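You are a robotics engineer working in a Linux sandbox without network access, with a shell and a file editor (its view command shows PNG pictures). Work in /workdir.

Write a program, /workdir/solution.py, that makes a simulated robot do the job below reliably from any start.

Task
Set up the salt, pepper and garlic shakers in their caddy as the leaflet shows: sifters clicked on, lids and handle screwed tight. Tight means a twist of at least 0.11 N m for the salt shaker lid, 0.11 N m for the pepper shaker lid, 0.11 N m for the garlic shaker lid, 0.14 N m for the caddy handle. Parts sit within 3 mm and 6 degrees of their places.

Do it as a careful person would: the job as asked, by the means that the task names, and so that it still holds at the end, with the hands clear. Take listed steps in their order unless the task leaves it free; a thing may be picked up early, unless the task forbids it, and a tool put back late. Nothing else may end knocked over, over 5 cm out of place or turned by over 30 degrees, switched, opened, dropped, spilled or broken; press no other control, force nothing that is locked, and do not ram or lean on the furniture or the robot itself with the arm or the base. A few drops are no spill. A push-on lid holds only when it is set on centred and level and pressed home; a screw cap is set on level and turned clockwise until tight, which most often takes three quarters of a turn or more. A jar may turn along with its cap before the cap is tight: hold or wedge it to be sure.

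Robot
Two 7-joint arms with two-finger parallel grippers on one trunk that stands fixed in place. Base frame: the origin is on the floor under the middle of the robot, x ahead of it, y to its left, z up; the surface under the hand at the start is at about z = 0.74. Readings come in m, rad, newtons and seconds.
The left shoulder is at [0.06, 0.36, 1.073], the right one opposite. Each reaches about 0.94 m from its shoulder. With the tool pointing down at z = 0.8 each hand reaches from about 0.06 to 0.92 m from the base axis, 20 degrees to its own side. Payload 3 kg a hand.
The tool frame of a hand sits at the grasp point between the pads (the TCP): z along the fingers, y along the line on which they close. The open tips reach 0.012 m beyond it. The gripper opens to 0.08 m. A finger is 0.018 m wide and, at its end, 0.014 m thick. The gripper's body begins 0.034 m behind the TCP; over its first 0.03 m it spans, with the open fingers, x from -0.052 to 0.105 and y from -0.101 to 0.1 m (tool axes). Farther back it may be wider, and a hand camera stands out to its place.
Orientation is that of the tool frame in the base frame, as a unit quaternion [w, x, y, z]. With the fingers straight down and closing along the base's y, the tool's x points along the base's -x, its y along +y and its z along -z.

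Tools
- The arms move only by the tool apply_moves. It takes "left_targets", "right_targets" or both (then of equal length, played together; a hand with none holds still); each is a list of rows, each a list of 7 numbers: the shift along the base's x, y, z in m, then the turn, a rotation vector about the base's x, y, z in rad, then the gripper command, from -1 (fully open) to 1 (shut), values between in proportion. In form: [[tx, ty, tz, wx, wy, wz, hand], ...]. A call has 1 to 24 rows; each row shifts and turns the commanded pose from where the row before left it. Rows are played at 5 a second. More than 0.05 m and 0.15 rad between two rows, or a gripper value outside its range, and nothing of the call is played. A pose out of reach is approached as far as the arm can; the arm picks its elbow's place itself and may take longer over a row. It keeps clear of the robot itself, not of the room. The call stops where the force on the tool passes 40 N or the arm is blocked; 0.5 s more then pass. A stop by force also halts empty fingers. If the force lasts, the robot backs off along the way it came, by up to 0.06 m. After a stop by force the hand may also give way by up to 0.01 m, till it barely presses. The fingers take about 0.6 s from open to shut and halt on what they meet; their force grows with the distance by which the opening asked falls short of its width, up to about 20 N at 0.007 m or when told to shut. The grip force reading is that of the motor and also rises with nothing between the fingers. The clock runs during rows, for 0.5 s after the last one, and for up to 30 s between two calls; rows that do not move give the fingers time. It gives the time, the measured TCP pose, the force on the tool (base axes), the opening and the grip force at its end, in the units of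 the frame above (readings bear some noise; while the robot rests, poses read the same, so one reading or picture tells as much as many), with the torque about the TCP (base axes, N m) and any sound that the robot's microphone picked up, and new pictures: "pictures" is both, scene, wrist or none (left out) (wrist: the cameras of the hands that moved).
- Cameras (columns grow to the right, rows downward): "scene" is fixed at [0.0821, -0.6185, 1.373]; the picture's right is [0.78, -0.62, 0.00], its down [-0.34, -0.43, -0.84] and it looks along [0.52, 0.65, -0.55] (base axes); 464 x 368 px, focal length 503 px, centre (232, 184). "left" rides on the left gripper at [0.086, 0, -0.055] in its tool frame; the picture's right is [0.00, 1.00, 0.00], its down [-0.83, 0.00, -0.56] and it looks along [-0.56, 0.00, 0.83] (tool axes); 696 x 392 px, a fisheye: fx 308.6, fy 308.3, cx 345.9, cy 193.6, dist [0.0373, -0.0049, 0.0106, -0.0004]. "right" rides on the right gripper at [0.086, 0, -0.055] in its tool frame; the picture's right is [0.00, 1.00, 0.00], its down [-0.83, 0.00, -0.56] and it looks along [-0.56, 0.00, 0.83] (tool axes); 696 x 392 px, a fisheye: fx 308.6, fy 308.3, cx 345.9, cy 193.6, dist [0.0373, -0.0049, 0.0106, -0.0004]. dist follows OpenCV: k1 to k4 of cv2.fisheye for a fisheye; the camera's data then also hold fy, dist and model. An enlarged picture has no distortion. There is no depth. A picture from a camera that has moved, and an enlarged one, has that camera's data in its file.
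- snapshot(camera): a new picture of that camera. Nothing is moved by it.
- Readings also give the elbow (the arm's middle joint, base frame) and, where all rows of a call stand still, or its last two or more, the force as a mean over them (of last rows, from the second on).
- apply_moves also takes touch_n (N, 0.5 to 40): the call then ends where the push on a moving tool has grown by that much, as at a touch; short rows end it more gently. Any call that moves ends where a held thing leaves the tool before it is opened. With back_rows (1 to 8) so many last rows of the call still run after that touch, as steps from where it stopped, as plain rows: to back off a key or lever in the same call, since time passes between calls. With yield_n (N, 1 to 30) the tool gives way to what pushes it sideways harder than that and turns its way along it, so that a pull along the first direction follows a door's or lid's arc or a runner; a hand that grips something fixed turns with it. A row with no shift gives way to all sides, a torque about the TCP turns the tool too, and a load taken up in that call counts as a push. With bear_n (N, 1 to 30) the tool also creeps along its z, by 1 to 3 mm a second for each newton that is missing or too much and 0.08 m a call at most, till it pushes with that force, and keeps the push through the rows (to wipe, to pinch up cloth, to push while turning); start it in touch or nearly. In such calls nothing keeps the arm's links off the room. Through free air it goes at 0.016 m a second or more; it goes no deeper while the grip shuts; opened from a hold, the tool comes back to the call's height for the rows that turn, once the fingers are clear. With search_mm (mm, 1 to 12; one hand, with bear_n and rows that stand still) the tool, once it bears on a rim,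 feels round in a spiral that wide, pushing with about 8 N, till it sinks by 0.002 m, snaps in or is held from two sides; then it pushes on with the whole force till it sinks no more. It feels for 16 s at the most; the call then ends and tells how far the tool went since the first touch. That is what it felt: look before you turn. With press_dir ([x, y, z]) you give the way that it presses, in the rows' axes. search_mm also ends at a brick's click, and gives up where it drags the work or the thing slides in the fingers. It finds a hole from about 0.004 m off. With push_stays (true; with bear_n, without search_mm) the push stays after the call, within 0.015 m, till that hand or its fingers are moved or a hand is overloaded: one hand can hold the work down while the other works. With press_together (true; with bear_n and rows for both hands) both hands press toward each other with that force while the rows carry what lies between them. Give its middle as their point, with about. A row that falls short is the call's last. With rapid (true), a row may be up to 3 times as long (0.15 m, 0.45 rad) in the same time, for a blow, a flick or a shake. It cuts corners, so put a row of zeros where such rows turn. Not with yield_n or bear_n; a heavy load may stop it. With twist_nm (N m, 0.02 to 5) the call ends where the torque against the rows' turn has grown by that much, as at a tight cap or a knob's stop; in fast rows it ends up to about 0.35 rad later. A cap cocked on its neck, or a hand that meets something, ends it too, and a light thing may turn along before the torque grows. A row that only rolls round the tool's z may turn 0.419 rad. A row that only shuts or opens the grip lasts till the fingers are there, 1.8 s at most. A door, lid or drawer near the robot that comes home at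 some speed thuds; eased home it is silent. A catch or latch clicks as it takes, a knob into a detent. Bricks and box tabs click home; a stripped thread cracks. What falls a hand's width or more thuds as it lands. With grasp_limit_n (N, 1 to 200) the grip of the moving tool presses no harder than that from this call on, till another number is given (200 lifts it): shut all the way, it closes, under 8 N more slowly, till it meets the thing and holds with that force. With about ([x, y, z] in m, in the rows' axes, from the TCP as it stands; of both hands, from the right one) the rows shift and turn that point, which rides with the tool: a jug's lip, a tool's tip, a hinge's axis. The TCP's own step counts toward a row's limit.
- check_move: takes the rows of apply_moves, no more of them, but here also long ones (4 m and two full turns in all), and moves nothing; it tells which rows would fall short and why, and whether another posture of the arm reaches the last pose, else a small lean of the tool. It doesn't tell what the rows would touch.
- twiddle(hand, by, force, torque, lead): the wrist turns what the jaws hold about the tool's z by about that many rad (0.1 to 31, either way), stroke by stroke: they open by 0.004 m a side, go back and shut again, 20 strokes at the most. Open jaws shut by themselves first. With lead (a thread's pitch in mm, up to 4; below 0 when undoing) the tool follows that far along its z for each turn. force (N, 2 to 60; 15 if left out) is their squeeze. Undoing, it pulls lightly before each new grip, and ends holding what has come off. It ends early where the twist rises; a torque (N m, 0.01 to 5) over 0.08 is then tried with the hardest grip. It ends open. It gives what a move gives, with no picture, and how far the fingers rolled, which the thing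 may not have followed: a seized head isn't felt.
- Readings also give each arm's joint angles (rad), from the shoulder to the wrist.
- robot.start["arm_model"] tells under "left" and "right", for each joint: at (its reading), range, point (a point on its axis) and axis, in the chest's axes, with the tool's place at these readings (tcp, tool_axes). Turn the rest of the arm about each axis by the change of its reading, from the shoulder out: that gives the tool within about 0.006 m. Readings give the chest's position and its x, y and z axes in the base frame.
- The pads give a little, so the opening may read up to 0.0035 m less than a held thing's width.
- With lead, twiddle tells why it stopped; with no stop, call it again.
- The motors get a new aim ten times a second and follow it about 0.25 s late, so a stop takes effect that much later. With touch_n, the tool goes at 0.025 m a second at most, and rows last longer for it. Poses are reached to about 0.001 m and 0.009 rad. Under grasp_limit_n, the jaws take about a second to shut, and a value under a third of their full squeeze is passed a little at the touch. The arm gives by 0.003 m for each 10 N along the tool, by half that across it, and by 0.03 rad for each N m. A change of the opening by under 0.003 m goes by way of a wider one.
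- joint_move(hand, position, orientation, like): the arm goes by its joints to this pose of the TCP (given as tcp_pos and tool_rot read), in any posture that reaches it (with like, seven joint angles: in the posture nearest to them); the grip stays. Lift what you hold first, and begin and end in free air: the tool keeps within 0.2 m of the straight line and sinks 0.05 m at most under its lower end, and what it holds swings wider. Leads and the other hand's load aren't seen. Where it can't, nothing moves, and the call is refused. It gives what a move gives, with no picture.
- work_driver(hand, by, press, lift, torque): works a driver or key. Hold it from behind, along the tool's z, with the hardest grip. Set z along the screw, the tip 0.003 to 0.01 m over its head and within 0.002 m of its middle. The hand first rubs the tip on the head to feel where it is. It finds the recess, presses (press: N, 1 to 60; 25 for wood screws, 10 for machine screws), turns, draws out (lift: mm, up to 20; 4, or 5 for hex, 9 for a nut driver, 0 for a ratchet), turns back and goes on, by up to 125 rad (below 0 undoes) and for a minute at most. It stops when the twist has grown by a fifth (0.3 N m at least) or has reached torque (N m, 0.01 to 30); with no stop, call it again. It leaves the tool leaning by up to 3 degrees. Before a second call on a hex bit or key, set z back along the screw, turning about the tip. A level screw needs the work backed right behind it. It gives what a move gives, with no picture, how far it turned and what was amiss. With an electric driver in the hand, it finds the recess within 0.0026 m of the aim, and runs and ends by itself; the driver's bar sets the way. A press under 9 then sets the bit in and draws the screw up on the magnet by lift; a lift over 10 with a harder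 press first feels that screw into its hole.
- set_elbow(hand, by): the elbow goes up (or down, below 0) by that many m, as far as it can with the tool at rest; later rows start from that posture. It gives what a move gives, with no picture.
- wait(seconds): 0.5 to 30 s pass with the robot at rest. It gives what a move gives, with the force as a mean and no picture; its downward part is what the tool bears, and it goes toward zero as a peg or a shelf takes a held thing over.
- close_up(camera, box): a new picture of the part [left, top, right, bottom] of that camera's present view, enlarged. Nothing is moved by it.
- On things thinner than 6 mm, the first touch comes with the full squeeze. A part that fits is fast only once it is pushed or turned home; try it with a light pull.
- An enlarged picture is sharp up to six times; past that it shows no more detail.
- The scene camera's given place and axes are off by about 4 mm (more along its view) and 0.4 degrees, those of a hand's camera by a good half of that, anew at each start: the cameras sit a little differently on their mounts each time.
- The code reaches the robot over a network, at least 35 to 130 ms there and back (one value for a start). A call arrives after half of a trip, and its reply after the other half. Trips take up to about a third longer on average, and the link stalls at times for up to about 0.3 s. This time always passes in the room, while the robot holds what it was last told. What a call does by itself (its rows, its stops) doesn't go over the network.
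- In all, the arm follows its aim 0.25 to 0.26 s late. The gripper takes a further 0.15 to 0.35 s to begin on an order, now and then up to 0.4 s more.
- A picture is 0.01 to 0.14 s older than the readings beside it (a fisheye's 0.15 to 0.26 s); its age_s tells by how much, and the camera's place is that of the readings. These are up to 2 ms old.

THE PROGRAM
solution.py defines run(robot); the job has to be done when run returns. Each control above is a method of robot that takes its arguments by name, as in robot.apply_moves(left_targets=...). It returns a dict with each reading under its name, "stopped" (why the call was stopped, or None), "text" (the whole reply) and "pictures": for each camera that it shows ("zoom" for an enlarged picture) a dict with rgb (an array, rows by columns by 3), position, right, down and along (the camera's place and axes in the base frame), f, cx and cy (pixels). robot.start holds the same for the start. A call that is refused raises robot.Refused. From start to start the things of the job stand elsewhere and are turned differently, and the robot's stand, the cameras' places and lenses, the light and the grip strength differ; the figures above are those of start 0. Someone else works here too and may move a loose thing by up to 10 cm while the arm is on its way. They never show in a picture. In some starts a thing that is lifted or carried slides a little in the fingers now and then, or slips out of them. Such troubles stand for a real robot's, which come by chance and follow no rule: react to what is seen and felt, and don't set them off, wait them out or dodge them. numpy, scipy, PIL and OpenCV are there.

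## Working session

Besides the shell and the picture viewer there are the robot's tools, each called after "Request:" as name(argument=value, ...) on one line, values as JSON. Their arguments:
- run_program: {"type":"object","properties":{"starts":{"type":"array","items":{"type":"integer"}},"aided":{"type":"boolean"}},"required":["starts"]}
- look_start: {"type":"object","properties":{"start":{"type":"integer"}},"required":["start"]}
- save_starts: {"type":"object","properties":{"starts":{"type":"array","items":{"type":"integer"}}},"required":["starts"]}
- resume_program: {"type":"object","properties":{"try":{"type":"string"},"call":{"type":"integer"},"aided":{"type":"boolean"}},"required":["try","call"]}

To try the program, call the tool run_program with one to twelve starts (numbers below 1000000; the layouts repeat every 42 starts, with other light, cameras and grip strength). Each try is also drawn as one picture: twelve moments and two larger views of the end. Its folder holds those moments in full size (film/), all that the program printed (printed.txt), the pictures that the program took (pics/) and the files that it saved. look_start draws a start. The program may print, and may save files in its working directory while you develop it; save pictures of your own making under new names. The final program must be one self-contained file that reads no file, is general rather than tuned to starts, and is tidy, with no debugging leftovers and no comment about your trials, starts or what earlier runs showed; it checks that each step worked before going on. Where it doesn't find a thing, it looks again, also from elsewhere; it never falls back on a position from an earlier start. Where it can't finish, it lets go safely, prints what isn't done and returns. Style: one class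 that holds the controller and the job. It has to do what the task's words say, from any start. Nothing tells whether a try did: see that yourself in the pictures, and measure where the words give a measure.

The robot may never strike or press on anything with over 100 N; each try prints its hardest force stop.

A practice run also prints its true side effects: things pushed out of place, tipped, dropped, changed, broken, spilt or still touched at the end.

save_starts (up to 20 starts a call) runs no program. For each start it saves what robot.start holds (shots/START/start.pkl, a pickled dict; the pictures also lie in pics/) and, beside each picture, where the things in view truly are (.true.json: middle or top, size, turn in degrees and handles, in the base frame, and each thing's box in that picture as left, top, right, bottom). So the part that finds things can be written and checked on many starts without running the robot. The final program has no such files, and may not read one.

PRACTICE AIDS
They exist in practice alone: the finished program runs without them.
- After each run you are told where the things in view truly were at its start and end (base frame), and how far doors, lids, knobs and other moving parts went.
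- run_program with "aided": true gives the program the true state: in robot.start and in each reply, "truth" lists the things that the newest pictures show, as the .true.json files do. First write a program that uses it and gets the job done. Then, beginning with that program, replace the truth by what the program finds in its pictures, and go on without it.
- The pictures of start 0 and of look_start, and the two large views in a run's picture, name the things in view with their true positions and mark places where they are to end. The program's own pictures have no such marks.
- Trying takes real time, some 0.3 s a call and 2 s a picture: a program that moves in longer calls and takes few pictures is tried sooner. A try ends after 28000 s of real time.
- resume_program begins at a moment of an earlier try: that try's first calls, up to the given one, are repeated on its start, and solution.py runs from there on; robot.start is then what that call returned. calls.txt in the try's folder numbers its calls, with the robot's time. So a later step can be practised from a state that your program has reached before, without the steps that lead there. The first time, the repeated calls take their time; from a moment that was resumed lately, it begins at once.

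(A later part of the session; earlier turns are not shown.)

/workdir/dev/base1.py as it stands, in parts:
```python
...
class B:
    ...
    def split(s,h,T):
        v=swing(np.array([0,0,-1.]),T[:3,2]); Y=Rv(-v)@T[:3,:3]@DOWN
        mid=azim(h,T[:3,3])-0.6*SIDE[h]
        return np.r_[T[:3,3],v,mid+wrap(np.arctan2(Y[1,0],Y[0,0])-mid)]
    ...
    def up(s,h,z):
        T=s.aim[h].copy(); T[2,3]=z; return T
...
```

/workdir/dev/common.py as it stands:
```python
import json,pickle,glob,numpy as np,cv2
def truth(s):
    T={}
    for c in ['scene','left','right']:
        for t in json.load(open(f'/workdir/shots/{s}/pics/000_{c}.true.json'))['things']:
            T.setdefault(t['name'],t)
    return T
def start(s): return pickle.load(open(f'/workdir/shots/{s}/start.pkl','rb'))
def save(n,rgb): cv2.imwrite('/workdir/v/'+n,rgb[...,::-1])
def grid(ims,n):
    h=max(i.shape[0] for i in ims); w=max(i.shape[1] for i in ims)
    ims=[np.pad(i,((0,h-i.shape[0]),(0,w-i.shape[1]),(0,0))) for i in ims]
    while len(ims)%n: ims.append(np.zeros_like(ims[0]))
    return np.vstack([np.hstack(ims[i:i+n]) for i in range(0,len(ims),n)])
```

View /workdir/v/a.png

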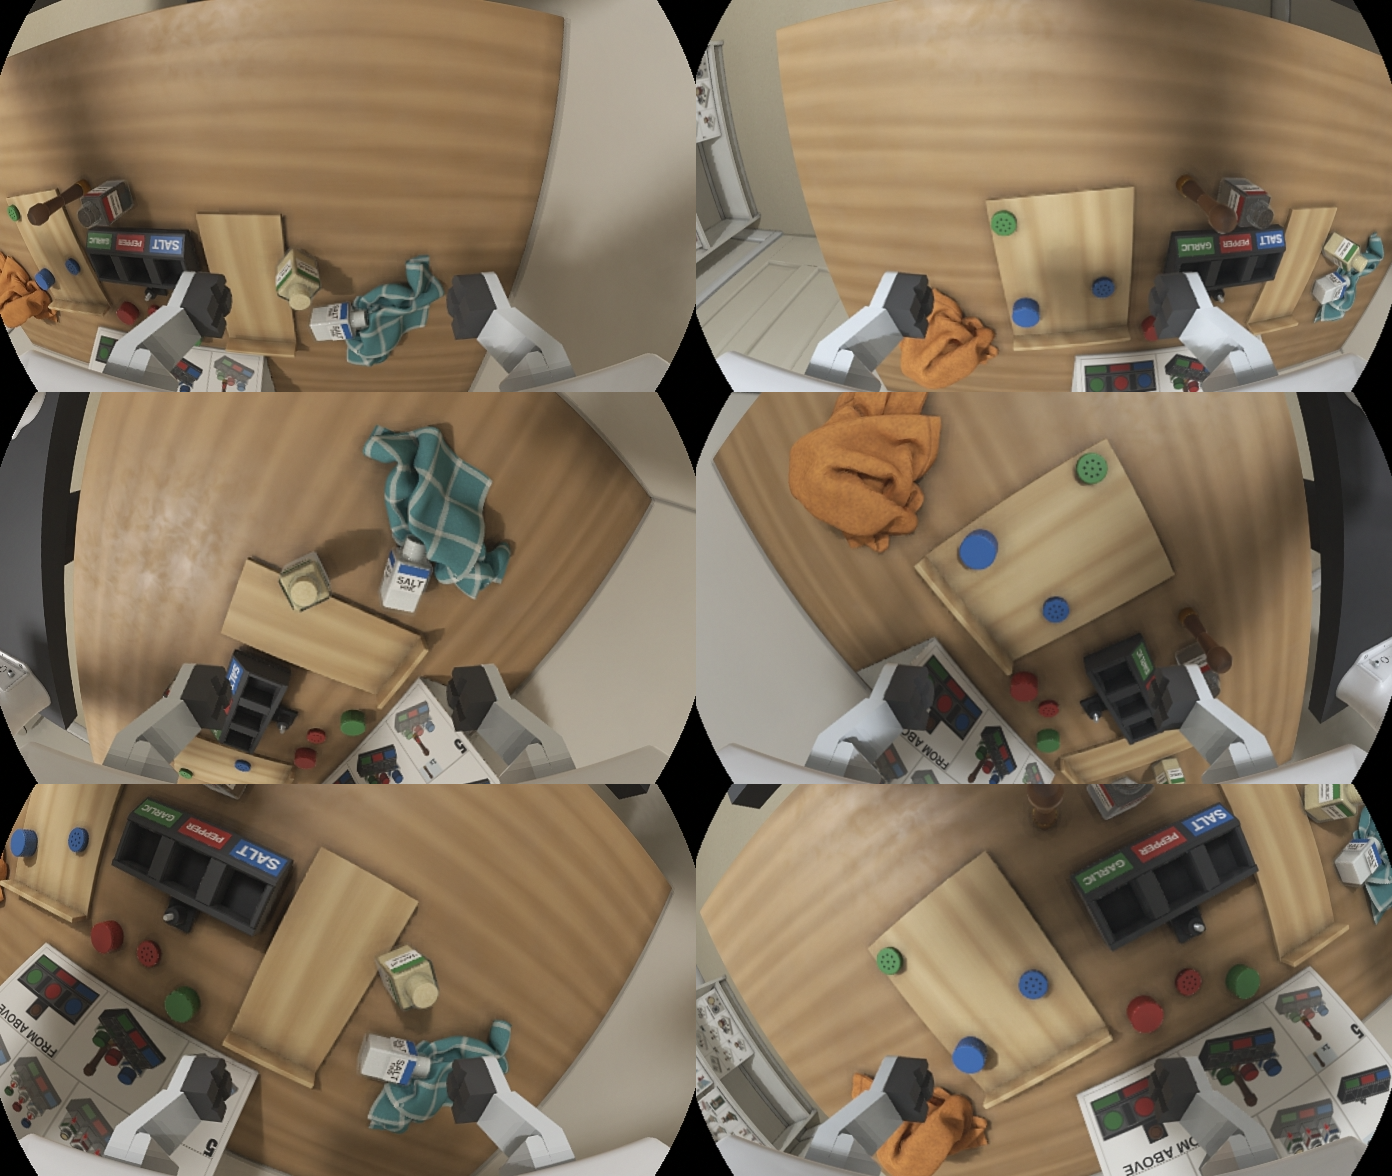

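View /workdir/v/b.png

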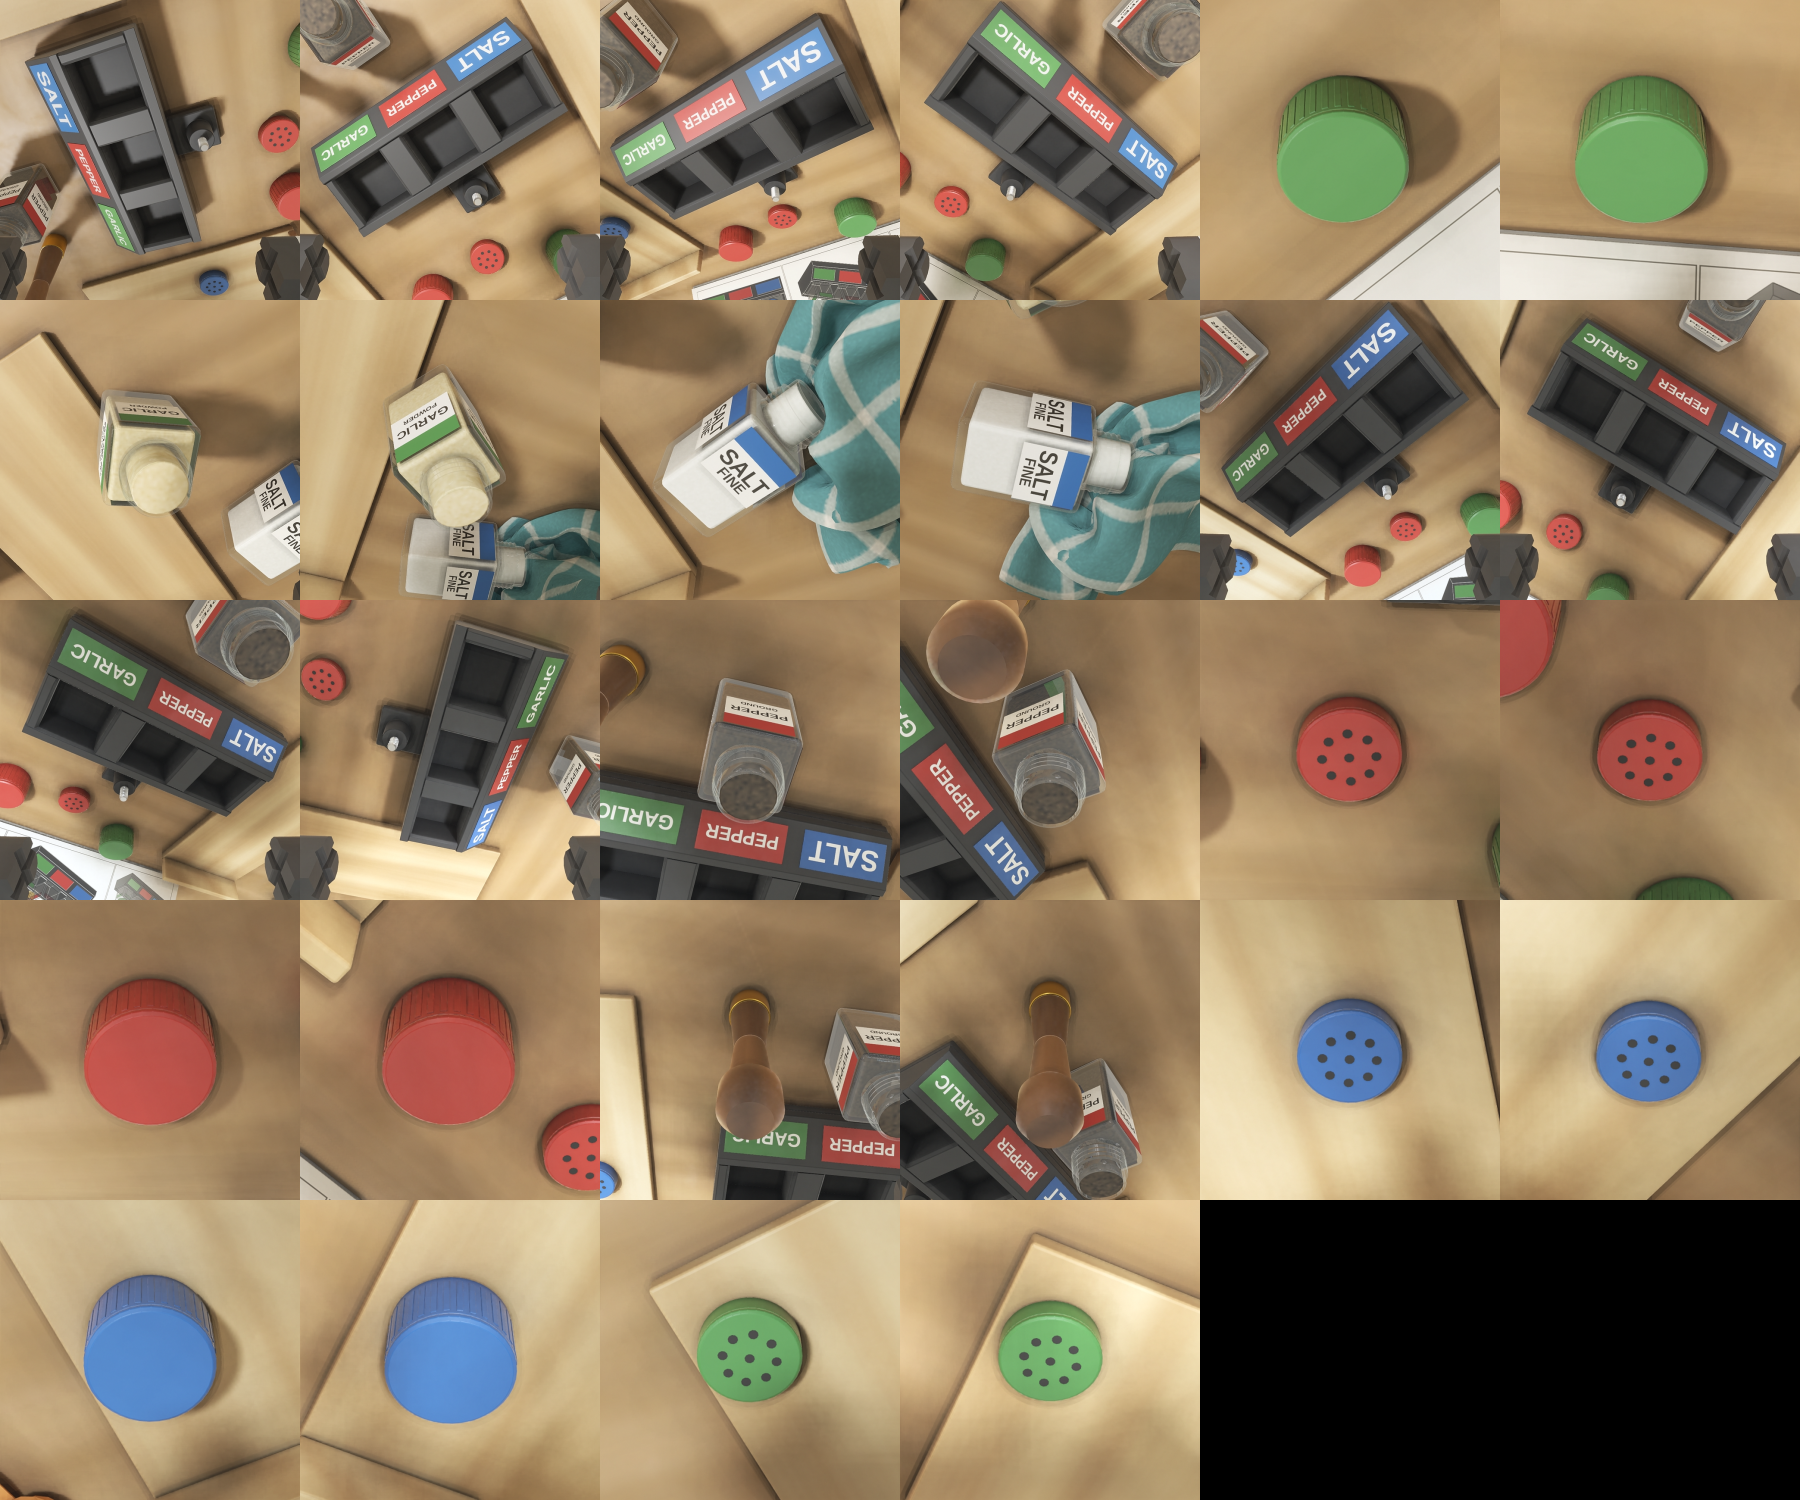

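```bash
cd /workdir/dev; cat > c1.py <<'E'
from common import *
np.set_printoptions(precision=2,suppress=True,linewidth=200)
S=[0,2,10,11,16,19,23,25,30,34,35,41]
tiles=[]
for s in S:
    log,err,T=pickle.load(open(f'../runs/008_start{s}/log.pkl','rb'))
    if s==0: print({k:v for k,v in log[0]['pic'].items() if k!='rgb'}); print({k:v for k,v in log[8]['pic'].items() if k!='rgb'}); print([ (n,t) for n,t in T.items() if 'size' not in t][:2])
    out=[]
    for h in('left','right'):
        P=np.concatenate([l['pic']['rgb'][20:260,150:550].reshape(-1,3) for l in log if l['tag']=='survey' and l['hand']==h]).astype(float)+4
        c=np.log(P[:,[0,2]]/P[:,[1]]); w=(c[:,0]-c[:,1]>0.25)&(c[:,0]-c[:,1]<0.8)
        G=np.concatenate([l['pic']['rgb'][380:390,20+0:676].reshape(-1,3) for l in log if l['tag']=='survey' and l['hand']==h]).astype(float)
        F=np.concatenate([l['pic']['rgb'][338:352,160:175].reshape(-1,3) for l in log if l['tag']=='survey' and l['hand']==h]).astype(float)+4
        out+= [np.median(c[w],0),np.median(np.log(F[:,[0,2]]/F[:,[1]]),0)]
        H=np.zeros((200,200))
        for l in log:
            if l['hand']==h and l['tag']!='gripper':
                Q=cv2.blur(l['pic']['rgb'].astype('f4'),(3,3)).reshape(-1,3)+4; q=np.log(Q[:,[0,2]]/Q[:,[1]])
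                H+=np.histogram2d(q[:,1],q[:,0],200,[[-1.2,0.8],[-0.9,1.1]])[0]
        im=np.clip(np.log(H+1)*22,0,255).astype('u1'); im=cv2.applyColorMap(im,cv2.COLORMAP_INFERNO)[...,::-1].copy(); im[120]=80; im[:,90]=80
        tiles.append(im[::-1])
    print(s,*out)
save('a.png',grid(tiles,8))
E
python3 c1.py
```

```text
{'position': array([0.35, 0.34, 1.12]), 'right': array([ 0.,  1., -0.]), 'down': array([ 0.92, -0.  ,  0.39]), 'along': array([ 0.39, -0.  , -0.92]), 'f': 308.6, 'cx': 345.9, 'cy': 193.6, 'fy': 308.3, 'dist': array([ 0.04, -0.  ,  0.01, -0.  ]), 'model': 'fisheye', 'age_s': 0.196}
{'position': array([0.48, 0.07, 0.97]), 'right': array([0.56, 0.83, 0.  ]), 'down': array([ 0.64, -0.43,  0.64]), 'along': array([ 0.53, -0.36, -0.77]), 'f': 703.3, 'cx': 349.1, 'cy': 349.6, 'age_s': 0.174}
[('teal towel', {'name': 'teal towel', 'centre': [0.734, 0.403, 0.765], 'corners': [[0.608, 0.436, 0.757], [0.858, 0.378, 0.744], [0.847, 0.412, 0.741], [0.608, 0.469, 0.741]], 'top_z': 0.819, 'own_corners': [[0.858, 0.378, 0.744], [0.761, 0.412, 0.741], [0.608, 0.452, 0.741], [0.758, 0.478, 0.741]], 'lies_open': 0.19}), ('orange t-shirt', {'name': 'orange t-shirt', 'centre': [0.776, -0.483, 0.772], 'corners': [[0.657, -0.53, 0.748], [0.73, -0.581, 0.742], [0.874, -0.412, 0.744], [0.825, -0.382, 0.744]], 'top_z': 0.852, 'own_corners': [[0.769, -0.404, 0.741], [0.778, -0.476, 0.741], [0.676, -0.531, 0.741], [0.851, -0.428, 0.741]], 'lies_open': 0.2, 'neck': [0.752, -0.567, 0.745]})]
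0 [ 0.16 -0.24] [-0.03  0.  ] [ 0.18 -0.25] [-0.01 -0.01]
2 [ 0.21 -0.33] [ 0.02 -0.08] [ 0.17 -0.28] [-0.01 -0.03]
10 [ 0.18 -0.35] [-0.01 -0.11] [ 0.15 -0.28] [-0.05 -0.03]
11 [ 0.19 -0.33] [ 0.   -0.09] [ 0.17 -0.28] [-0.02 -0.03]
16 [ 0.07 -0.23] [-0.12  0.02] [ 0.17 -0.28] [-0.03 -0.03]
19 [ 0.15 -0.29] [-0.04 -0.06] [ 0.2  -0.36] [-0.03 -0.07]
23 [ 0.21 -0.35] [ 0.02 -0.12] [ 0.25 -0.34] [ 0.04 -0.09]
25 [ 0.19 -0.28] [-0.   -0.04] [ 0.2  -0.28] [-0.01  0.01]
30 [ 0.22 -0.3 ] [ 0.04 -0.07] [ 0.19 -0.27] [-0.01 -0.02]
34 [ 0.19 -0.27] [ 0.   -0.05] [ 0.21 -0.31] [ 0.   -0.03]
35 [ 0.21 -0.34] [ 0.02 -0.1 ] [ 0.11 -0.29] [-0.08 -0.03]
41 [ 0.19 -0.3 ] [-0.01 -0.07] [ 0.12 -0.25] [-0.07  0.  ]
```

View /workdir/v/a.png

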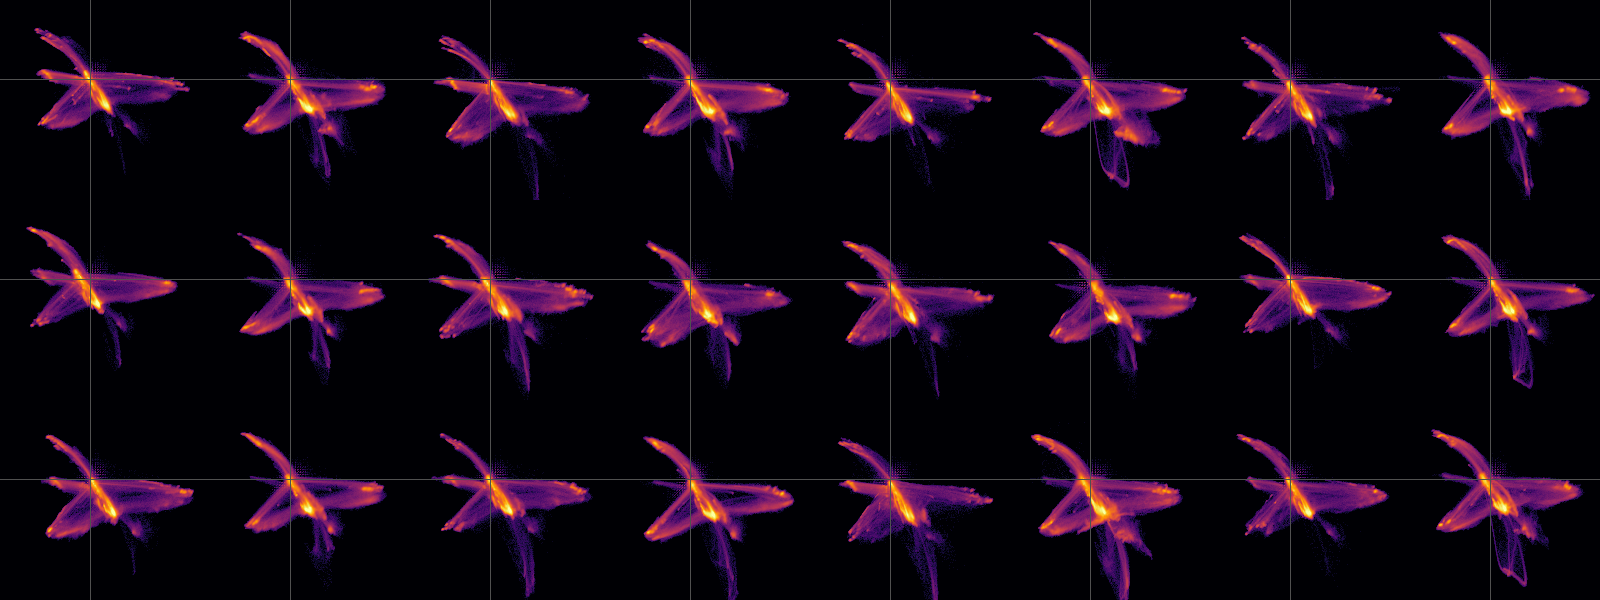

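```bash
mkdir -p /workdir/src; cd /workdir/src; cat > p1_geometry.py <<'E'
"""Sets up the salt, pepper and garlic shakers in their caddy, as the leaflet shows.

The hand cameras find every part by fitting the outline of its shape to the edges in
the pictures. Grasps are chosen on a height map of the table. Lengths are in metres,
except in the tables of shapes, and poses are 4 x 4 matrices in the base frame.
"""
from itertools import product
from types import SimpleNamespace

import cv2
import numpy as np
from scipy.spatial.transform import Rotation

MM = 0.001
TABLE = 0.74
UP = np.array([0.0, 0.0, 1.0])
SIDE = {'left': 1, 'right': -1}
SPICES = ('salt', 'pepper', 'garlic')

# What lies inside an edge: one of the spices' colours, something dark or light, or anything.
BLUE, RED, GREEN, DARK, LIGHT, ANY = range(6)
COLOUR = dict(zip(SPICES, (BLUE, RED, GREEN)))

# Shapes, in mm. A part's frame has its origin in the middle of its base and z along its axis.
# Round parts are given as (height, radius) from the base up.
PROFILE = {
    'sifter': [(0, 17.5), (10, 17.5), (11, 16.5)],
    'lid': [(0, 21.5), (25.5, 21.5), (27, 20)],
    'handle': [(0, 12), (15, 12), (16, 11), (57, 8.5), (80, 11), (100, 15), (113, 15), (123, 9.5)],
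}
HEIGHT = {'jar': 0.092, 'sifter': 0.011, 'lid': 0.027, 'handle': 0.123, 'caddy': 0.044}
LABEL = SimpleNamespace(plane=23.1, half=18.4, foot=34.3, band=56.7, top=68.0)
# The caddy's x runs from the salt's pocket to the garlic's, its y from the labels to the stud.
POCKET = {spice: np.array([x, -10, 11]) * MM for spice, x in zip(SPICES, (-72, 0, 72))}
STUD = np.array([0, 49.8, 30.6]) * MM
TAG = SimpleNamespace(half=30.0, low=(-66.4, 22.5), high=(-46.1, 38.4))


# ---------------------------------------------------------------- geometry

def unit(v):
    return v / np.maximum(np.linalg.norm(v, axis=-1, keepdims=True), 1e-12)


def wrap(angle):
    return (angle + np.pi) % (2 * np.pi) - np.pi


def turn(vector):
    return cv2.Rodrigues(np.asarray(vector, float))[0]


def turn_vector(matrix):
    return Rotation.from_matrix(matrix).as_rotvec()


def swing(a, b):
    """The shortest turn, as a vector, from direction a to direction b."""
    normal = np.cross(a, b)
    if np.linalg.norm(normal) < 1e-9:
        normal = np.cross(a, [0.6, 0.8, 0.1]) * 1e-9
    return unit(normal) * np.arctan2(np.linalg.norm(normal), a @ b)


def frame(rotation=np.eye(3), position=(0, 0, 0)):
    pose = np.eye(4)
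    pose[:3, :3], pose[:3, 3] = rotation, position
    return pose


def moved(pose, shift):
    return frame(pose[:3, :3], pose[:3, 3] + shift)


def turned(pose, vector, about):
    rotation = turn(vector)
    return frame(rotation @ pose[:3, :3], about + rotation @ (pose[:3, 3] - about))


def place(pose, points):
    return np.asarray(points) @ pose[:3, :3].T + pose[:3, 3]


def local(pose, points):
    return (np.asarray(points) - pose[:3, 3]) @ pose[:3, :3]


def tilt(pose):
    return np.arccos(np.clip(pose[2, 2], -1, 1))


def middle(kind, pose):
    return place(pose, UP * HEIGHT[kind] / 2)


def ring(count):
    angles = np.arange(count) * 2 * np.pi / count
    return np.column_stack([np.cos(angles), np.sin(angles), np.zeros(count)])


def box(xs, ys, zs):
    return np.array(list(product(xs, ys, zs)), float) * MM


def drum(radius, low, high):
    return np.vstack([ring(12) * radius + UP * z for z in (low, high)]) * MM


def blocks(kind):
    """A part as a few convex blocks, each given by its corners."""
    if kind == 'caddy':
        return [box((-106, 106), (-46, 24), (0, 41)), box((-106, 106), (-70, -46), (0, 32)),
                box((-20, 20), (24, 69), (0, 22)), drum(11, 0, 44) + STUD * [1, 1, 0]]
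    if kind == 'jar':
        return [box((-23, 23), (-23, 23), (0, 71)), drum(17, 71, 92)]
    if kind == 'handle':
        return [drum(12, 0, 85), drum(15, 85, 123)]
    return [drum(PROFILE[kind][0][1], 0, HEIGHT[kind] / MM)]


def resting(kind, pose, level=TABLE):
    """The pose, raised or lowered until the part stands on the given level."""
    return moved(pose, UP * (level - place(pose, np.vstack(blocks(kind)))[:, 2].min()))


def gripper_blocks(opening):
    """The two pads, the two upper fingers, and the body with the camera, in the tool frame."""
    w = opening / 2 / MM
    pad = box((-9, 9), (w, w + 14.5), (-9, 12.5))
    finger = box((-11, 11), (w + 2, w + 17), (-38, -9))
    finger[::2, 1] += 10 * MM
    mirror = [1, -1, 1]
    return [pad, pad * mirror, finger, finger * mirror,
            box((-23, 23), (-103, 103), (-120, -34)), box((-53, -23), (-10, 10), (-92, -34)),
            box((73, 110), (-15, 15), (-88, -44)), box((23, 110), (-15, 15), (-100, -65)),
            box((-47, 47), (-47, 47), (-200, -110))]

E
cat > p2_vision.py <<'E'

# ---------------------------------------------------------------- pictures

def chroma(rgb):
    """Log red over green, log blue over green, and log brightness."""
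    logs = np.log(rgb + 4)
    return logs[..., 0] - logs[..., 1], logs[..., 2] - logs[..., 1], logs.mean(-1)


def features(rgb):
    """How blue, red, green, dark and light each pixel is."""
    a, b, light = chroma(rgb)
    return np.stack([1.5 * np.minimum(b, -a), np.minimum(a, a + 1.5 * b), 1.5 * np.minimum(-a, -b),
                     -light, light], -1)


def white_balance(pictures):
    """Gains that give the wood, which fills most of these pictures, its usual colour."""
    a, b, _ = chroma(np.concatenate([p['rgb'][::3, ::3] for p in pictures]).astype('f4'))
    wood = (a - b > 0.25) & (a - b < 0.8)
    return np.exp([0.19 - np.median(a[wood]), 0, -0.25 - np.median(b[wood])]).astype('f4')


def make_view(picture, gains, mount, hiding):
    """A picture with its camera; mount corrects the camera's pose, hiding are the hand's blocks."""
    u, _, v = np.linalg.svd(np.column_stack([picture[k] for k in ('right', 'down', 'along')]))
    given = frame(u @ v, picture['position'])
    return SimpleNamespace(
        rgb=cv2.GaussianBlur(picture['rgb'].astype('f4') * gains, (0, 0), 0.7),
        given=given, pose=given @ mount, dist=picture.get('dist'), hiding=hiding,
        focal=np.array([picture['f'], picture.get('fy', picture['f'])]),
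        centre=np.array([picture['cx'], picture['cy']]) - 0.5)


def fisheye_factor(view, angle):
    return np.polyval([*view.dist[::-1], 1], angle ** 2)


def project(view, points):
    p = local(view.pose, points)
    if view.dist is None:
        scale = 1 / np.maximum(p[..., 2], 1e-3)
    else:
        off_axis = np.hypot(p[..., 0], p[..., 1]) + 1e-12
        angle = np.arctan2(off_axis, p[..., 2])
        scale = angle * fisheye_factor(view, np.minimum(angle, 1.3)) / off_axis
    return p[..., :2] * scale[..., None] * view.focal + view.centre


def on_level(view, pixels, z):
    """Where the rays through pixels meet the height z."""
    xy = (np.asarray(pixels) - view.centre) / view.focal
    if view.dist is not None:
        angle = radius = np.linalg.norm(xy, axis=-1, keepdims=True) + 1e-12
        for _ in range(5):
            angle = radius / fisheye_factor(view, angle)
        xy = xy * np.tan(np.minimum(angle, 1.5)) / radius
    rays = np.concatenate([xy, np.ones_like(xy[..., :1])], -1) @ view.pose[:3, :3].T
    return view.pose[:3, 3] + rays * (z - view.pose[2, 3]) / np.minimum(rays[..., 2:], -1e-3)


def sample(image, pixels):
    grid = np.ascontiguousarray(pixels, 'f4')
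    return cv2.remap(image, grid, None, cv2.INTER_LINEAR, borderMode=cv2.BORDER_REPLICATE)


def depth_map(view, others=()):
    """For each pixel, the distance of the nearest block before it; zero outside the lens."""
    depth = np.full(view.rgb.shape[:2], np.inf, 'f4')
    ranked = [(np.linalg.norm(b.mean(0) - view.pose[:3, 3]), b) for b in others]
    ranked += [(0, b) for b in view.hiding]
    for distance, block in sorted(ranked, key=lambda entry: -entry[0]):
        if local(view.pose, block)[:, 2].min() > 0.01:
            hull = cv2.convexHull(np.round(project(view, block)).astype('i4'))
            cv2.fillConvexPoly(depth, hull, float(distance))
    if view.dist is not None:
        rows, columns = np.ogrid[:depth.shape[0], :depth.shape[1]]
        depth[np.hypot(columns - view.centre[0], rows - view.centre[1]) > 1.1 * view.focal[0]] = 0
    depth[[0, -1]] = depth[:, [0, -1]] = 0
    return cv2.erode(depth, np.ones((7, 7)))


def shows(view, depth, points):
    pixels = np.clip(project(view, points), 0, np.array(depth.shape[::-1]) - 1).astype(int)
    return depth[pixels[..., 1], pixels[..., 0]] > np.linalg.norm(points - view.pose[:3, 3], axis=-1)


# ---------------------------------------------------------------- outlines
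# An outline is an array with a row for each edge point: its place, the edge's direction
# (the inside lies to the left of it), and what the inside looks like.

def edge_rows(points, directions, inside):
    return np.column_stack([points, unit(directions), np.broadcast_to(inside, len(points))])


def path_edges(corners, inside, spacing=3):
    """Edge points along a path through corners given in mm."""
    rows = []
    for a, b in zip(np.array(corners[:-1], float), np.array(corners[1:], float)):
        length = np.linalg.norm(b - a)
        steps = np.linspace(1.5 / length, 1 - 1.5 / length, int(length / spacing) + 1)[:, None]
        rows.append(edge_rows((a + (b - a) * steps) * MM, np.tile(b - a, (len(steps), 1)), inside))
    return np.vstack(rows)


def circle_edges(radius, z, inside, count, sense=1):
    spokes = ring(count)
    return edge_rows((spokes * radius + UP * z) * MM, sense * np.cross(UP, spokes), inside)


def silhouette(profile, eye, inside):
    """The outline of a round part seen from eye, without what the part itself hides."""
    z, r = np.array(profile, float).T * MM
    spokes = ring(48 if len(z) < 5 else 24)
    slope = np.diff(r) / np.diff(z)
    facing = (spokes @ eye)[:, None] - r[:-1] - slope * (eye[2] - z[:-1]) > 0
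    facing = np.column_stack([np.full(len(spokes), eye[2] < z[0]), facing,
                              np.full(len(spokes), eye[2] > z[-1])])
    i, k = np.nonzero(facing[:, 1:] != facing[:, :-1])
    points = [spokes[i] * r[k, None] + UP * z[k, None]]
    directions = [np.cross(UP, spokes[i]) * np.where(facing[i, k + 1], 1, -1)[:, None]]
    heights = np.arange(z[0] + 1.2 * MM, z[-1] - MM, 2.5 * MM)
    k = np.searchsorted(z, heights) - 1
    radii = np.interp(heights, z, r)
    cosine = (radii + slope[k] * (eye[2] - heights)) / max(np.hypot(*eye[:2]), 1e-6)
    side = np.abs(cosine) < 0.97
    for sense in (1, -1):
        angle = np.arctan2(eye[1], eye[0]) + sense * np.arccos(cosine[side])
        out = np.column_stack([np.cos(angle), np.sin(angle), 0 * angle])
        points.append(out * radii[side, None] + UP * heights[side, None])
        directions.append(sense * (out * slope[k][side, None] + UP))
    points, directions = np.vstack(points), np.vstack(directions)
    rays = eye - points
    along = (z - points[:, 2:]) / (rays[:, 2:] + 1e-12)
    miss = np.linalg.norm(points[:, None, :2] + along[..., None] * rays[:, None, :2], axis=2) - r
    free = miss.min(1) > -0.05 * MM
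    return edge_rows(points[free], directions[free], inside)


def jar_face(colour):
    y, x = -LABEL.plane, LABEL.half
    band = [(-x, y, LABEL.band), (x, y, LABEL.band), (x, y, LABEL.top), (-x, y, LABEL.top)]
    paper = [band[0], (-x, y, LABEL.foot), (x, y, LABEL.foot), band[1]]
    return np.vstack([path_edges(band + band[:1], colour, 2.5), path_edges(paper, ANY, 5)])


def caddy_tags():
    rows = []
    for spice in SPICES:
        left, right = POCKET[spice][0] / MM + np.array([-1, 1]) * TAG.half
        corners = [(left, *TAG.low), (right, *TAG.low), (right, *TAG.high), (left, *TAG.high)]
        rows.append(path_edges(corners + corners[:1], COLOUR[spice], 4))
    return np.vstack(rows)


JAR_FACES = {colour: jar_face(colour) for colour in COLOUR.values()}
CADDY_TAGS = caddy_tags()
CADDY_BACK = path_edges([(106, 23.8, 41), (-106, 23.8, 41)], DARK, 6)


def outline(kind, colour, eye):
    """The edges of a part that face eye, all in the part's frame."""
    rows = [np.zeros((0, 7))]
    if kind == 'caddy':
        if unit(eye - CADDY_TAGS[:, :3].mean(0)) @ [0, -0.62, 0.79] > 0.2:
            rows.append(CADDY_TAGS)
    elif kind == 'jar':
        face = JAR_FACES[colour]
        for quarter in range(4):
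            rotation = turn(UP * quarter * np.pi / 2)
            if unit(eye @ rotation - face[0, :3] * [0, 1, 1])[1] < -0.22:
                rows.append(edge_rows(face[:, :3] @ rotation.T, face[:, 3:6] @ rotation.T, face[:, 6]))
    else:
        rows.append(silhouette(PROFILE[kind], eye, colour))
        if kind == 'sifter' and eye[2] > 0.04:
            rows.append(circle_edges(1.5, HEIGHT[kind] / MM, colour, 8, sense=-1))
    return np.vstack(rows)


# ---------------------------------------------------------------- fitting

def find_edges(view, depth, pose, edges, reach):
    """Seeks the picture's edge across each point of an outline, up to reach away.

    Returns the points in view, their outward normals, the edges' offsets along these,
    how clear each edge is (0 to 1), the size of a pixel there and the kind of each edge.
    """
    points = place(pose, edges[:, :3])
    keep = shows(view, depth, points)
    points, edges = points[keep], edges[keep]
    if not len(points):
        return (points, points, *np.zeros((4, 0)))
    inside = edges[:, 6].astype(int)
    normals = unit(np.cross(edges[:, 3:6] @ pose[:3, :3].T, view.pose[:3, 3] - points))
    pixels = project(view, points)
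    across = project(view, points + normals * MM) - pixels
    pixel = MM / np.linalg.norm(across, axis=1)
    span = max(reach / np.median(pixel), 1.5)
    step = max(span / 20, 0.75)
    count = int(np.ceil(span / step))
    offsets = np.arange(-count - 3, count + 4) * step
    rgb = sample(view.rgb, pixels[:, None] + unit(across)[:, None] * offsets[:, None])
    rise = np.linalg.norm(rgb[:, 2:] - rgb[:, :-2], axis=2)
    rows = np.arange(len(points))
    value = features(rgb)[rows, :, np.minimum(inside, LIGHT)]
    inner, outer = value[:, :-6], value[:, 6:]
    tinted = np.clip((inner - np.maximum(outer, 0.5 * outer)) / 0.2, 0, 1) * np.clip(inner / 0.08 - 1, 0, 1)
    logs = np.log(rgb + 12)
    contrast = np.where((inside == ANY)[:, None], np.abs(logs[:, 1:-5] - logs[:, 5:-1]).max(2), inner - outer)
    clear = np.where((inside < DARK)[:, None], tinted, np.clip(contrast / 0.15 - 0.2, 0, 1))
    clear *= (rise[:, 2:-2] >= rise[:, 1:-3]) & (rise[:, 2:-2] >= rise[:, 3:-1])
    best = np.argmax(clear * rise[:, 2:-2] ** 0.3 / (1 + (offsets[3:-3] / span) ** 2), axis=1)
    before, peak, after = (rise[rows, best + k] for k in (1, 2, 3))
    fraction = np.clip((after - before) / np.maximum(2 * (2 * peak - before - after), 1e-6), -0.5, 0.5)
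    return points, normals, (offsets[best + 3] + fraction * step) * pixel, clear[rows, best], pixel, inside


def gather_edges(views, depths, kind, colour, pose, reach):
    found = [find_edges(view, depth, pose, outline(kind, colour, local(pose, view.pose[:3, 3])), reach)
             for view, depth in zip(views, depths)]
    source = np.concatenate([np.full(len(entry[0]), i) for i, entry in enumerate(found)])
    return (*(np.concatenate(column) for column in zip(*found)), source)


def robust_step(rows, offsets, weights, scale, stiffness, drift):
    """The change of the unknowns that meets most offsets, under a prior that has drifted so far."""
    step = np.zeros(rows.shape[1])
    for width in (3, 1.5, 1):
        w = weights / (1 + ((offsets - rows @ step) / (scale * width)) ** 2) ** 2
        step = np.linalg.solve((rows.T * w) @ rows + stiffness, (rows.T * w) @ offsets - stiffness @ drift)
    return step


LOOSE = (0.03, 0.03, 0.03, 0.5, 0.5, 0.5)
LEVEL = (0.03, 0.03, 1e-5, 1e-4, 1e-4, 0.5)


def fit(views, depths, kind, colour, pose, reaches, spread=LOOSE, axes=np.eye(3)):
    """Fits a part's outline to the pictures, from pose on, seeking edges within reaches (mm).

    spread is how far the pose may be off, as shifts and turns along axes. Returns the pose,
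    the share of the outline that lies on edges, and the number of such points in each view.
    """
    basis = np.kron(np.eye(2), axes)
    stiffness = basis @ np.diag(np.array(spread) ** -2.0) @ basis.T
    drift = np.zeros(6)
    for reach in reaches:
        points, normals, offsets, clear, pixel, inside, source = gather_edges(
            views, depths, kind, colour, pose, reach * MM)
        if clear.sum() < 6:
            return pose, 0.0, np.zeros(len(views))
        centre = middle(kind, pose)
        rows = np.hstack([normals, np.cross(points - centre, normals)])
        scale = np.maximum(reach * MM / 2.5, pixel)
        step = robust_step(rows, offsets, clear / scale ** 2, scale, stiffness, drift)
        pose, drift = moved(turned(pose, step[3:], centre), step[:3]), drift + step
    met = clear * (np.abs(offsets - rows @ step) < 0.5 * MM + 0.7 * pixel)
    counted = inside == colour if kind == 'jar' else inside >= 0
    return pose, met[counted].sum() / max(counted.sum(), 20), np.bincount(source, met * counted, len(views))


def calibrate(views, caddy):
    """Finds how a hand's camera sits on its mount from views of the caddy, and the caddy's pose."""
    stiffness = np.diag(np.array([*LEVEL, *[0.003] * 3, *[0.005] * 3]) ** -2.0)
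    depths = [depth_map(view) for view in views]
    drift = np.zeros(12)
    for reach in (5, 3, 2, 1, 1, 0.6, 0.6):
        points, normals, offsets, clear, pixel, _, source = gather_edges(
            views, depths, 'caddy', None, caddy, reach * MM)
        cameras = np.array([view.pose for view in views])[source]
        by_camera = [-np.einsum('ni,nij->nj', part, cameras[:, :3, :3])
                     for part in (normals, np.cross(points - cameras[:, :3, 3], normals))]
        rows = np.hstack([normals, np.cross(points - caddy[:3, 3], normals), *by_camera])
        scale = np.maximum(reach * MM / 2.5, pixel)
        step = robust_step(rows, offsets, clear / scale ** 2, scale, stiffness, drift)
        caddy, drift = moved(turned(caddy, step[3:6], caddy[:3, 3]), step[:3]), drift + step
        mount = frame(turn(drift[9:]), drift[6:9])
        for view in views:
            view.pose = view.given @ mount
    met = clear * (np.abs(offsets - rows @ step) < 0.3 * MM)
    return mount, caddy, met.sum() / max(len(met), 200)

E
cd ../dev; cat > lab.py <<'E'
from common import *
import time
np.set_printoptions(precision=4,suppress=True,linewidth=200)
for f in sorted(glob.glob('/workdir/src/p[123]*.py')): exec(compile(open(f).read(),f,'exec'))
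S=[0,2,10,11,16,19,23,25,30,34,35,41]
def key(n):
    if n=='iron caddy': return ('caddy',None)
    if n=='caddy handle': return ('handle',None)
    w=n.split()
    if w[0] in SPICES: return ({'shaker':'jar'}.get(w[-1],w[-1]),w[0])
def col(k): return COLOUR.get(k[1],DARK)
def caddy_truth(T): t=T['iron caddy']; return frame(turn(UP*np.radians(t['yaw'])),[*t['centre'][:2],TABLE])
def load(s,cal=True):
    log,err,T=pickle.load(open(f'/workdir/runs/008_start{s}/log.pkl','rb'))
    M={}
    for h in SIDE:
        g=white_balance([l['pic'] for l in log if l['hand']==h and l['tag']=='survey'])
        mk=lambda l,m: make_view(l['pic'],g,m,[place(l['tool'],b) for b in gripper_blocks(l['opening'])[:4]])
        m=np.eye(4)
        if cal: m,c,q=calibrate([mk(l,m) for l in log if l['hand']==h and l['tag']=='caddy'],caddy_truth(T)); M[h]=(m,c,q)
        for l in log:
            if l['hand']==h: l['view']=mk(l,m)
    return log,T,M
def overlay(view,kind,colour,pose,im=None,c=(255,255,0),k=1):
    im=np.clip(view.rgb,0,255).astype('u1') if im is None else im
    if im.shape[0]!=view.rgb.shape[0]*k: im=cv2.resize(im,None,fx=k,fy=k,interpolation=cv2.INTER_CUBIC)
    e=outline(kind,colour,local(pose,view.pose[:3,3]))
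    for u in project(view,place(pose,e[:,:3])): cv2.circle(im,tuple(int(x) for x in np.round(((u+.5)*k-.5)*16)),16,c,-1,cv2.LINE_AA,4)
    return im
E
cat > t1.py <<'E'
from lab import *
for s in S:
    t=time.time(); log,T,M=load(s); C=caddy_truth(T)
    for h,(m,c,q) in M.items(): print(s,h,'q %.2f'%q,'mount',m[:3,3]*1e3,turn_vector(m[:3,:3])*1e3,'caddy',(c[:3,3]-C[:3,3])*1e3,np.degrees(turn_vector(c[:3,:3]@C[:3,:3].T))[2].round(2))
print(time.time()-t)
E
python3 t1.py
```

```text
0 left q 0.89 mount [-0.2844  1.7488 -1.4295] [ 1.105  -3.1129 -6.6974] caddy [ 0.0941  0.6832 -0.0022] 0.12
0 right q 0.81 mount [ 0.9111  0.5189 -2.4689] [-1.14    0.9941  3.4179] caddy [ 1.1001  0.2105 -0.0012] -0.27
2 left q 0.87 mount [ 2.9995  2.2108 -1.8265] [  4.7016   0.6118 -10.6421] caddy [-0.8127 -0.5175 -0.0023] 0.58
2 right q 0.90 mount [ 0.1692  1.8144 -2.1041] [4.4031 0.1797 6.0266] caddy [-0.4239 -0.9955 -0.0025] -0.39
10 left q 0.69 mount [-0.468  -1.7751 -0.3234] [-7.7055  0.0404  2.3627] caddy [ 0.5099 -2.2202  0.0002] -0.21
10 right q 0.78 mount [ 3.3026  2.6815 -0.1277] [ 2.8007 -7.3213 -3.6534] caddy [ 0.4104 -0.9126 -0.0011] 0.27
11 left q 0.87 mount [-0.1598 -0.8192 -0.2446] [-1.0897 -4.737   0.885 ] caddy [-1.1557 -1.4627 -0.0013] -0.61
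11 right q 0.76 mount [-0.0243 -0.5816 -1.2348] [ -7.2253   1.5682 -10.7607] caddy [-0.1049 -1.866   0.0005] 0.44
16 left q 0.92 mount [ 1.4499  4.7023 -0.4441] [ 3.558  -0.3885 -2.5063] caddy [-1.7438  0.9491  0.0006] 0.05
16 right q 0.87 mount [-0.2555 -0.0382 -2.2756] [-4.7357 -6.759   8.9313] caddy [-1.3217  0.0243  0.0014] -0.99
19 left q 0.61 mount [ 0.6604  0.1604 -1.2523] [12.2595 -4.3758 -4.5488] caddy [-0.2198 -2.1572 -0.0014] 0.0
19 right q 0.91 mount [ 3.1226 -0.5353 -0.3873] [-3.343  -7.5543  1.9909] caddy [ 0.4201 -1.6398  0.0002] -0.54
23 left q 0.76 mount [ 0.382   0.3846 -0.8944] [-0.0276 -5.9158 -1.4447] caddy [-1.246  -1.506  -0.0012] -0.68
23 right q 0.89 mount [ 1.4633 -0.974  -2.4168] [-5.7477  0.9009  3.6545] caddy [-0.358  -0.4374  0.0006] -0.63
25 left q 0.73 mount [ 0.4241  2.7842 -0.3961] [ 6.8496  0.1147 -9.2652] caddy [ 1.727  -0.248  -0.0027] 0.37
25 right q 0.79 mount [-1.5488  1.5404 -0.7521] [8.3503 4.9054 0.5511] caddy [ 0.8352  0.0126 -0.001 ] -0.08
30 left q 0.88 mount [-2.695   1.7507  4.383 ] [ 0.6757 -0.1316 -5.9176] caddy [ 0.3273  0.5394 -0.0002] 0.49
30 right q 0.79 mount [-2.6296  1.6021 -2.7389] [ 0.5298  6.5678 -7.952 ] caddy [ 0.7274 -0.4955 -0.0003] 0.64
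34 left q 0.91 mount [-0.7691 -1.0959  0.2062] [ 3.7812  1.9553 -9.8811] caddy [-0.7706  2.85    0.0005] 0.8
34 right q 0.85 mount [-0.9588  2.2965  6.8793] [ 0.7762 -2.441  -0.4419] caddy [ 0.3995  2.3454 -0.0003] 0.57
35 left q 0.90 mount [-1.0008  2.3999  2.7789] [ 2.5898 -1.5729  1.3062] caddy [ 0.7653  1.2839 -0.0007] -0.48
35 right q 0.99 mount [ 2.9087 -0.2924 -2.0174] [ 3.7364 -1.6961  0.4309] caddy [-0.3276  1.3836 -0.0011] -0.29
41 left q 0.88 mount [ 1.0784 -1.1322  2.5529] [-0.3004 -1.9164 -7.363 ] caddy [0.2871 1.2374 0.0009] -0.23
41 right q 0.77 mount [ 1.8029 -0.0838 -2.9783] [-5.1464 -7.6791 15.1112] caddy [-0.3765  0.24    0.001 ] -1.6
0.24879169464111328
```

```bash
cd /workdir/dev; cat > t2.py <<'E'
from lab import *
ims=[]
for s in (10,19,41):
    log,T,M=load(s); C=caddy_truth(T)
    for h,(m,c,q) in M.items():
        V=[l['view'] for l in log if l['hand']==h and l['tag']=='caddy']
        P,N,o,cl,px,ins,src=gather_edges(V,[depth_map(v) for v in V],'caddy',None,c,1e-3)
        print(s,h,[(int((src==i).sum()),cl[src==i].mean().round(2),(np.median(abs(o[(src==i)&(cl>.5)]))*1e3).round(3),(np.median(o[(src==i)&(cl>.5)])*1e3).round(3)) for i in range(4) if (src==i).any()])
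        if h=='left' and s<41: ims+=[cv2.resize(overlay(v,'caddy',None,c),(500,500),interpolation=cv2.INTER_AREA) for v in V]
save('a.png',grid(ims,4))
E
python3 t2.py | sed 's/np.float64//g'
```

```text
10 left [(138, np.float32(0.91), (0.067), (0.043)), (138, np.float32(0.97), (0.275), (0.127)), (138, np.float32(1.0), (0.146), (0.09)), (138, np.float32(0.91), (0.133), (0.034))]
10 right [(138, (1.0), (0.096), (0.052)), (138, (1.0), (0.104), (0.064)), (138, (0.86), (0.252), (0.071))]
19 left [(138, np.float32(1.0), (0.166), (0.08)), (138, np.float32(1.0), (0.48), (-0.101)), (138, np.float32(0.96), (0.172), (0.075)), (138, np.float32(0.89), (0.209), (-0.112))]
19 right [(138, (1.0), (0.063), (0.055)), (138, (0.98), (0.066), (0.05)), (138, (0.86), (0.075), (0.042))]
41 left [(138, (1.0), (0.158), (0.134)), (137, (0.99), (0.086), (0.02)), (138, (0.99), (0.16), (0.153))]
41 right [(138, (0.97), (0.143), (0.024)), (138, (1.0), (0.166), (0.056)), (138, (1.0), (0.098), (0.082))]
```

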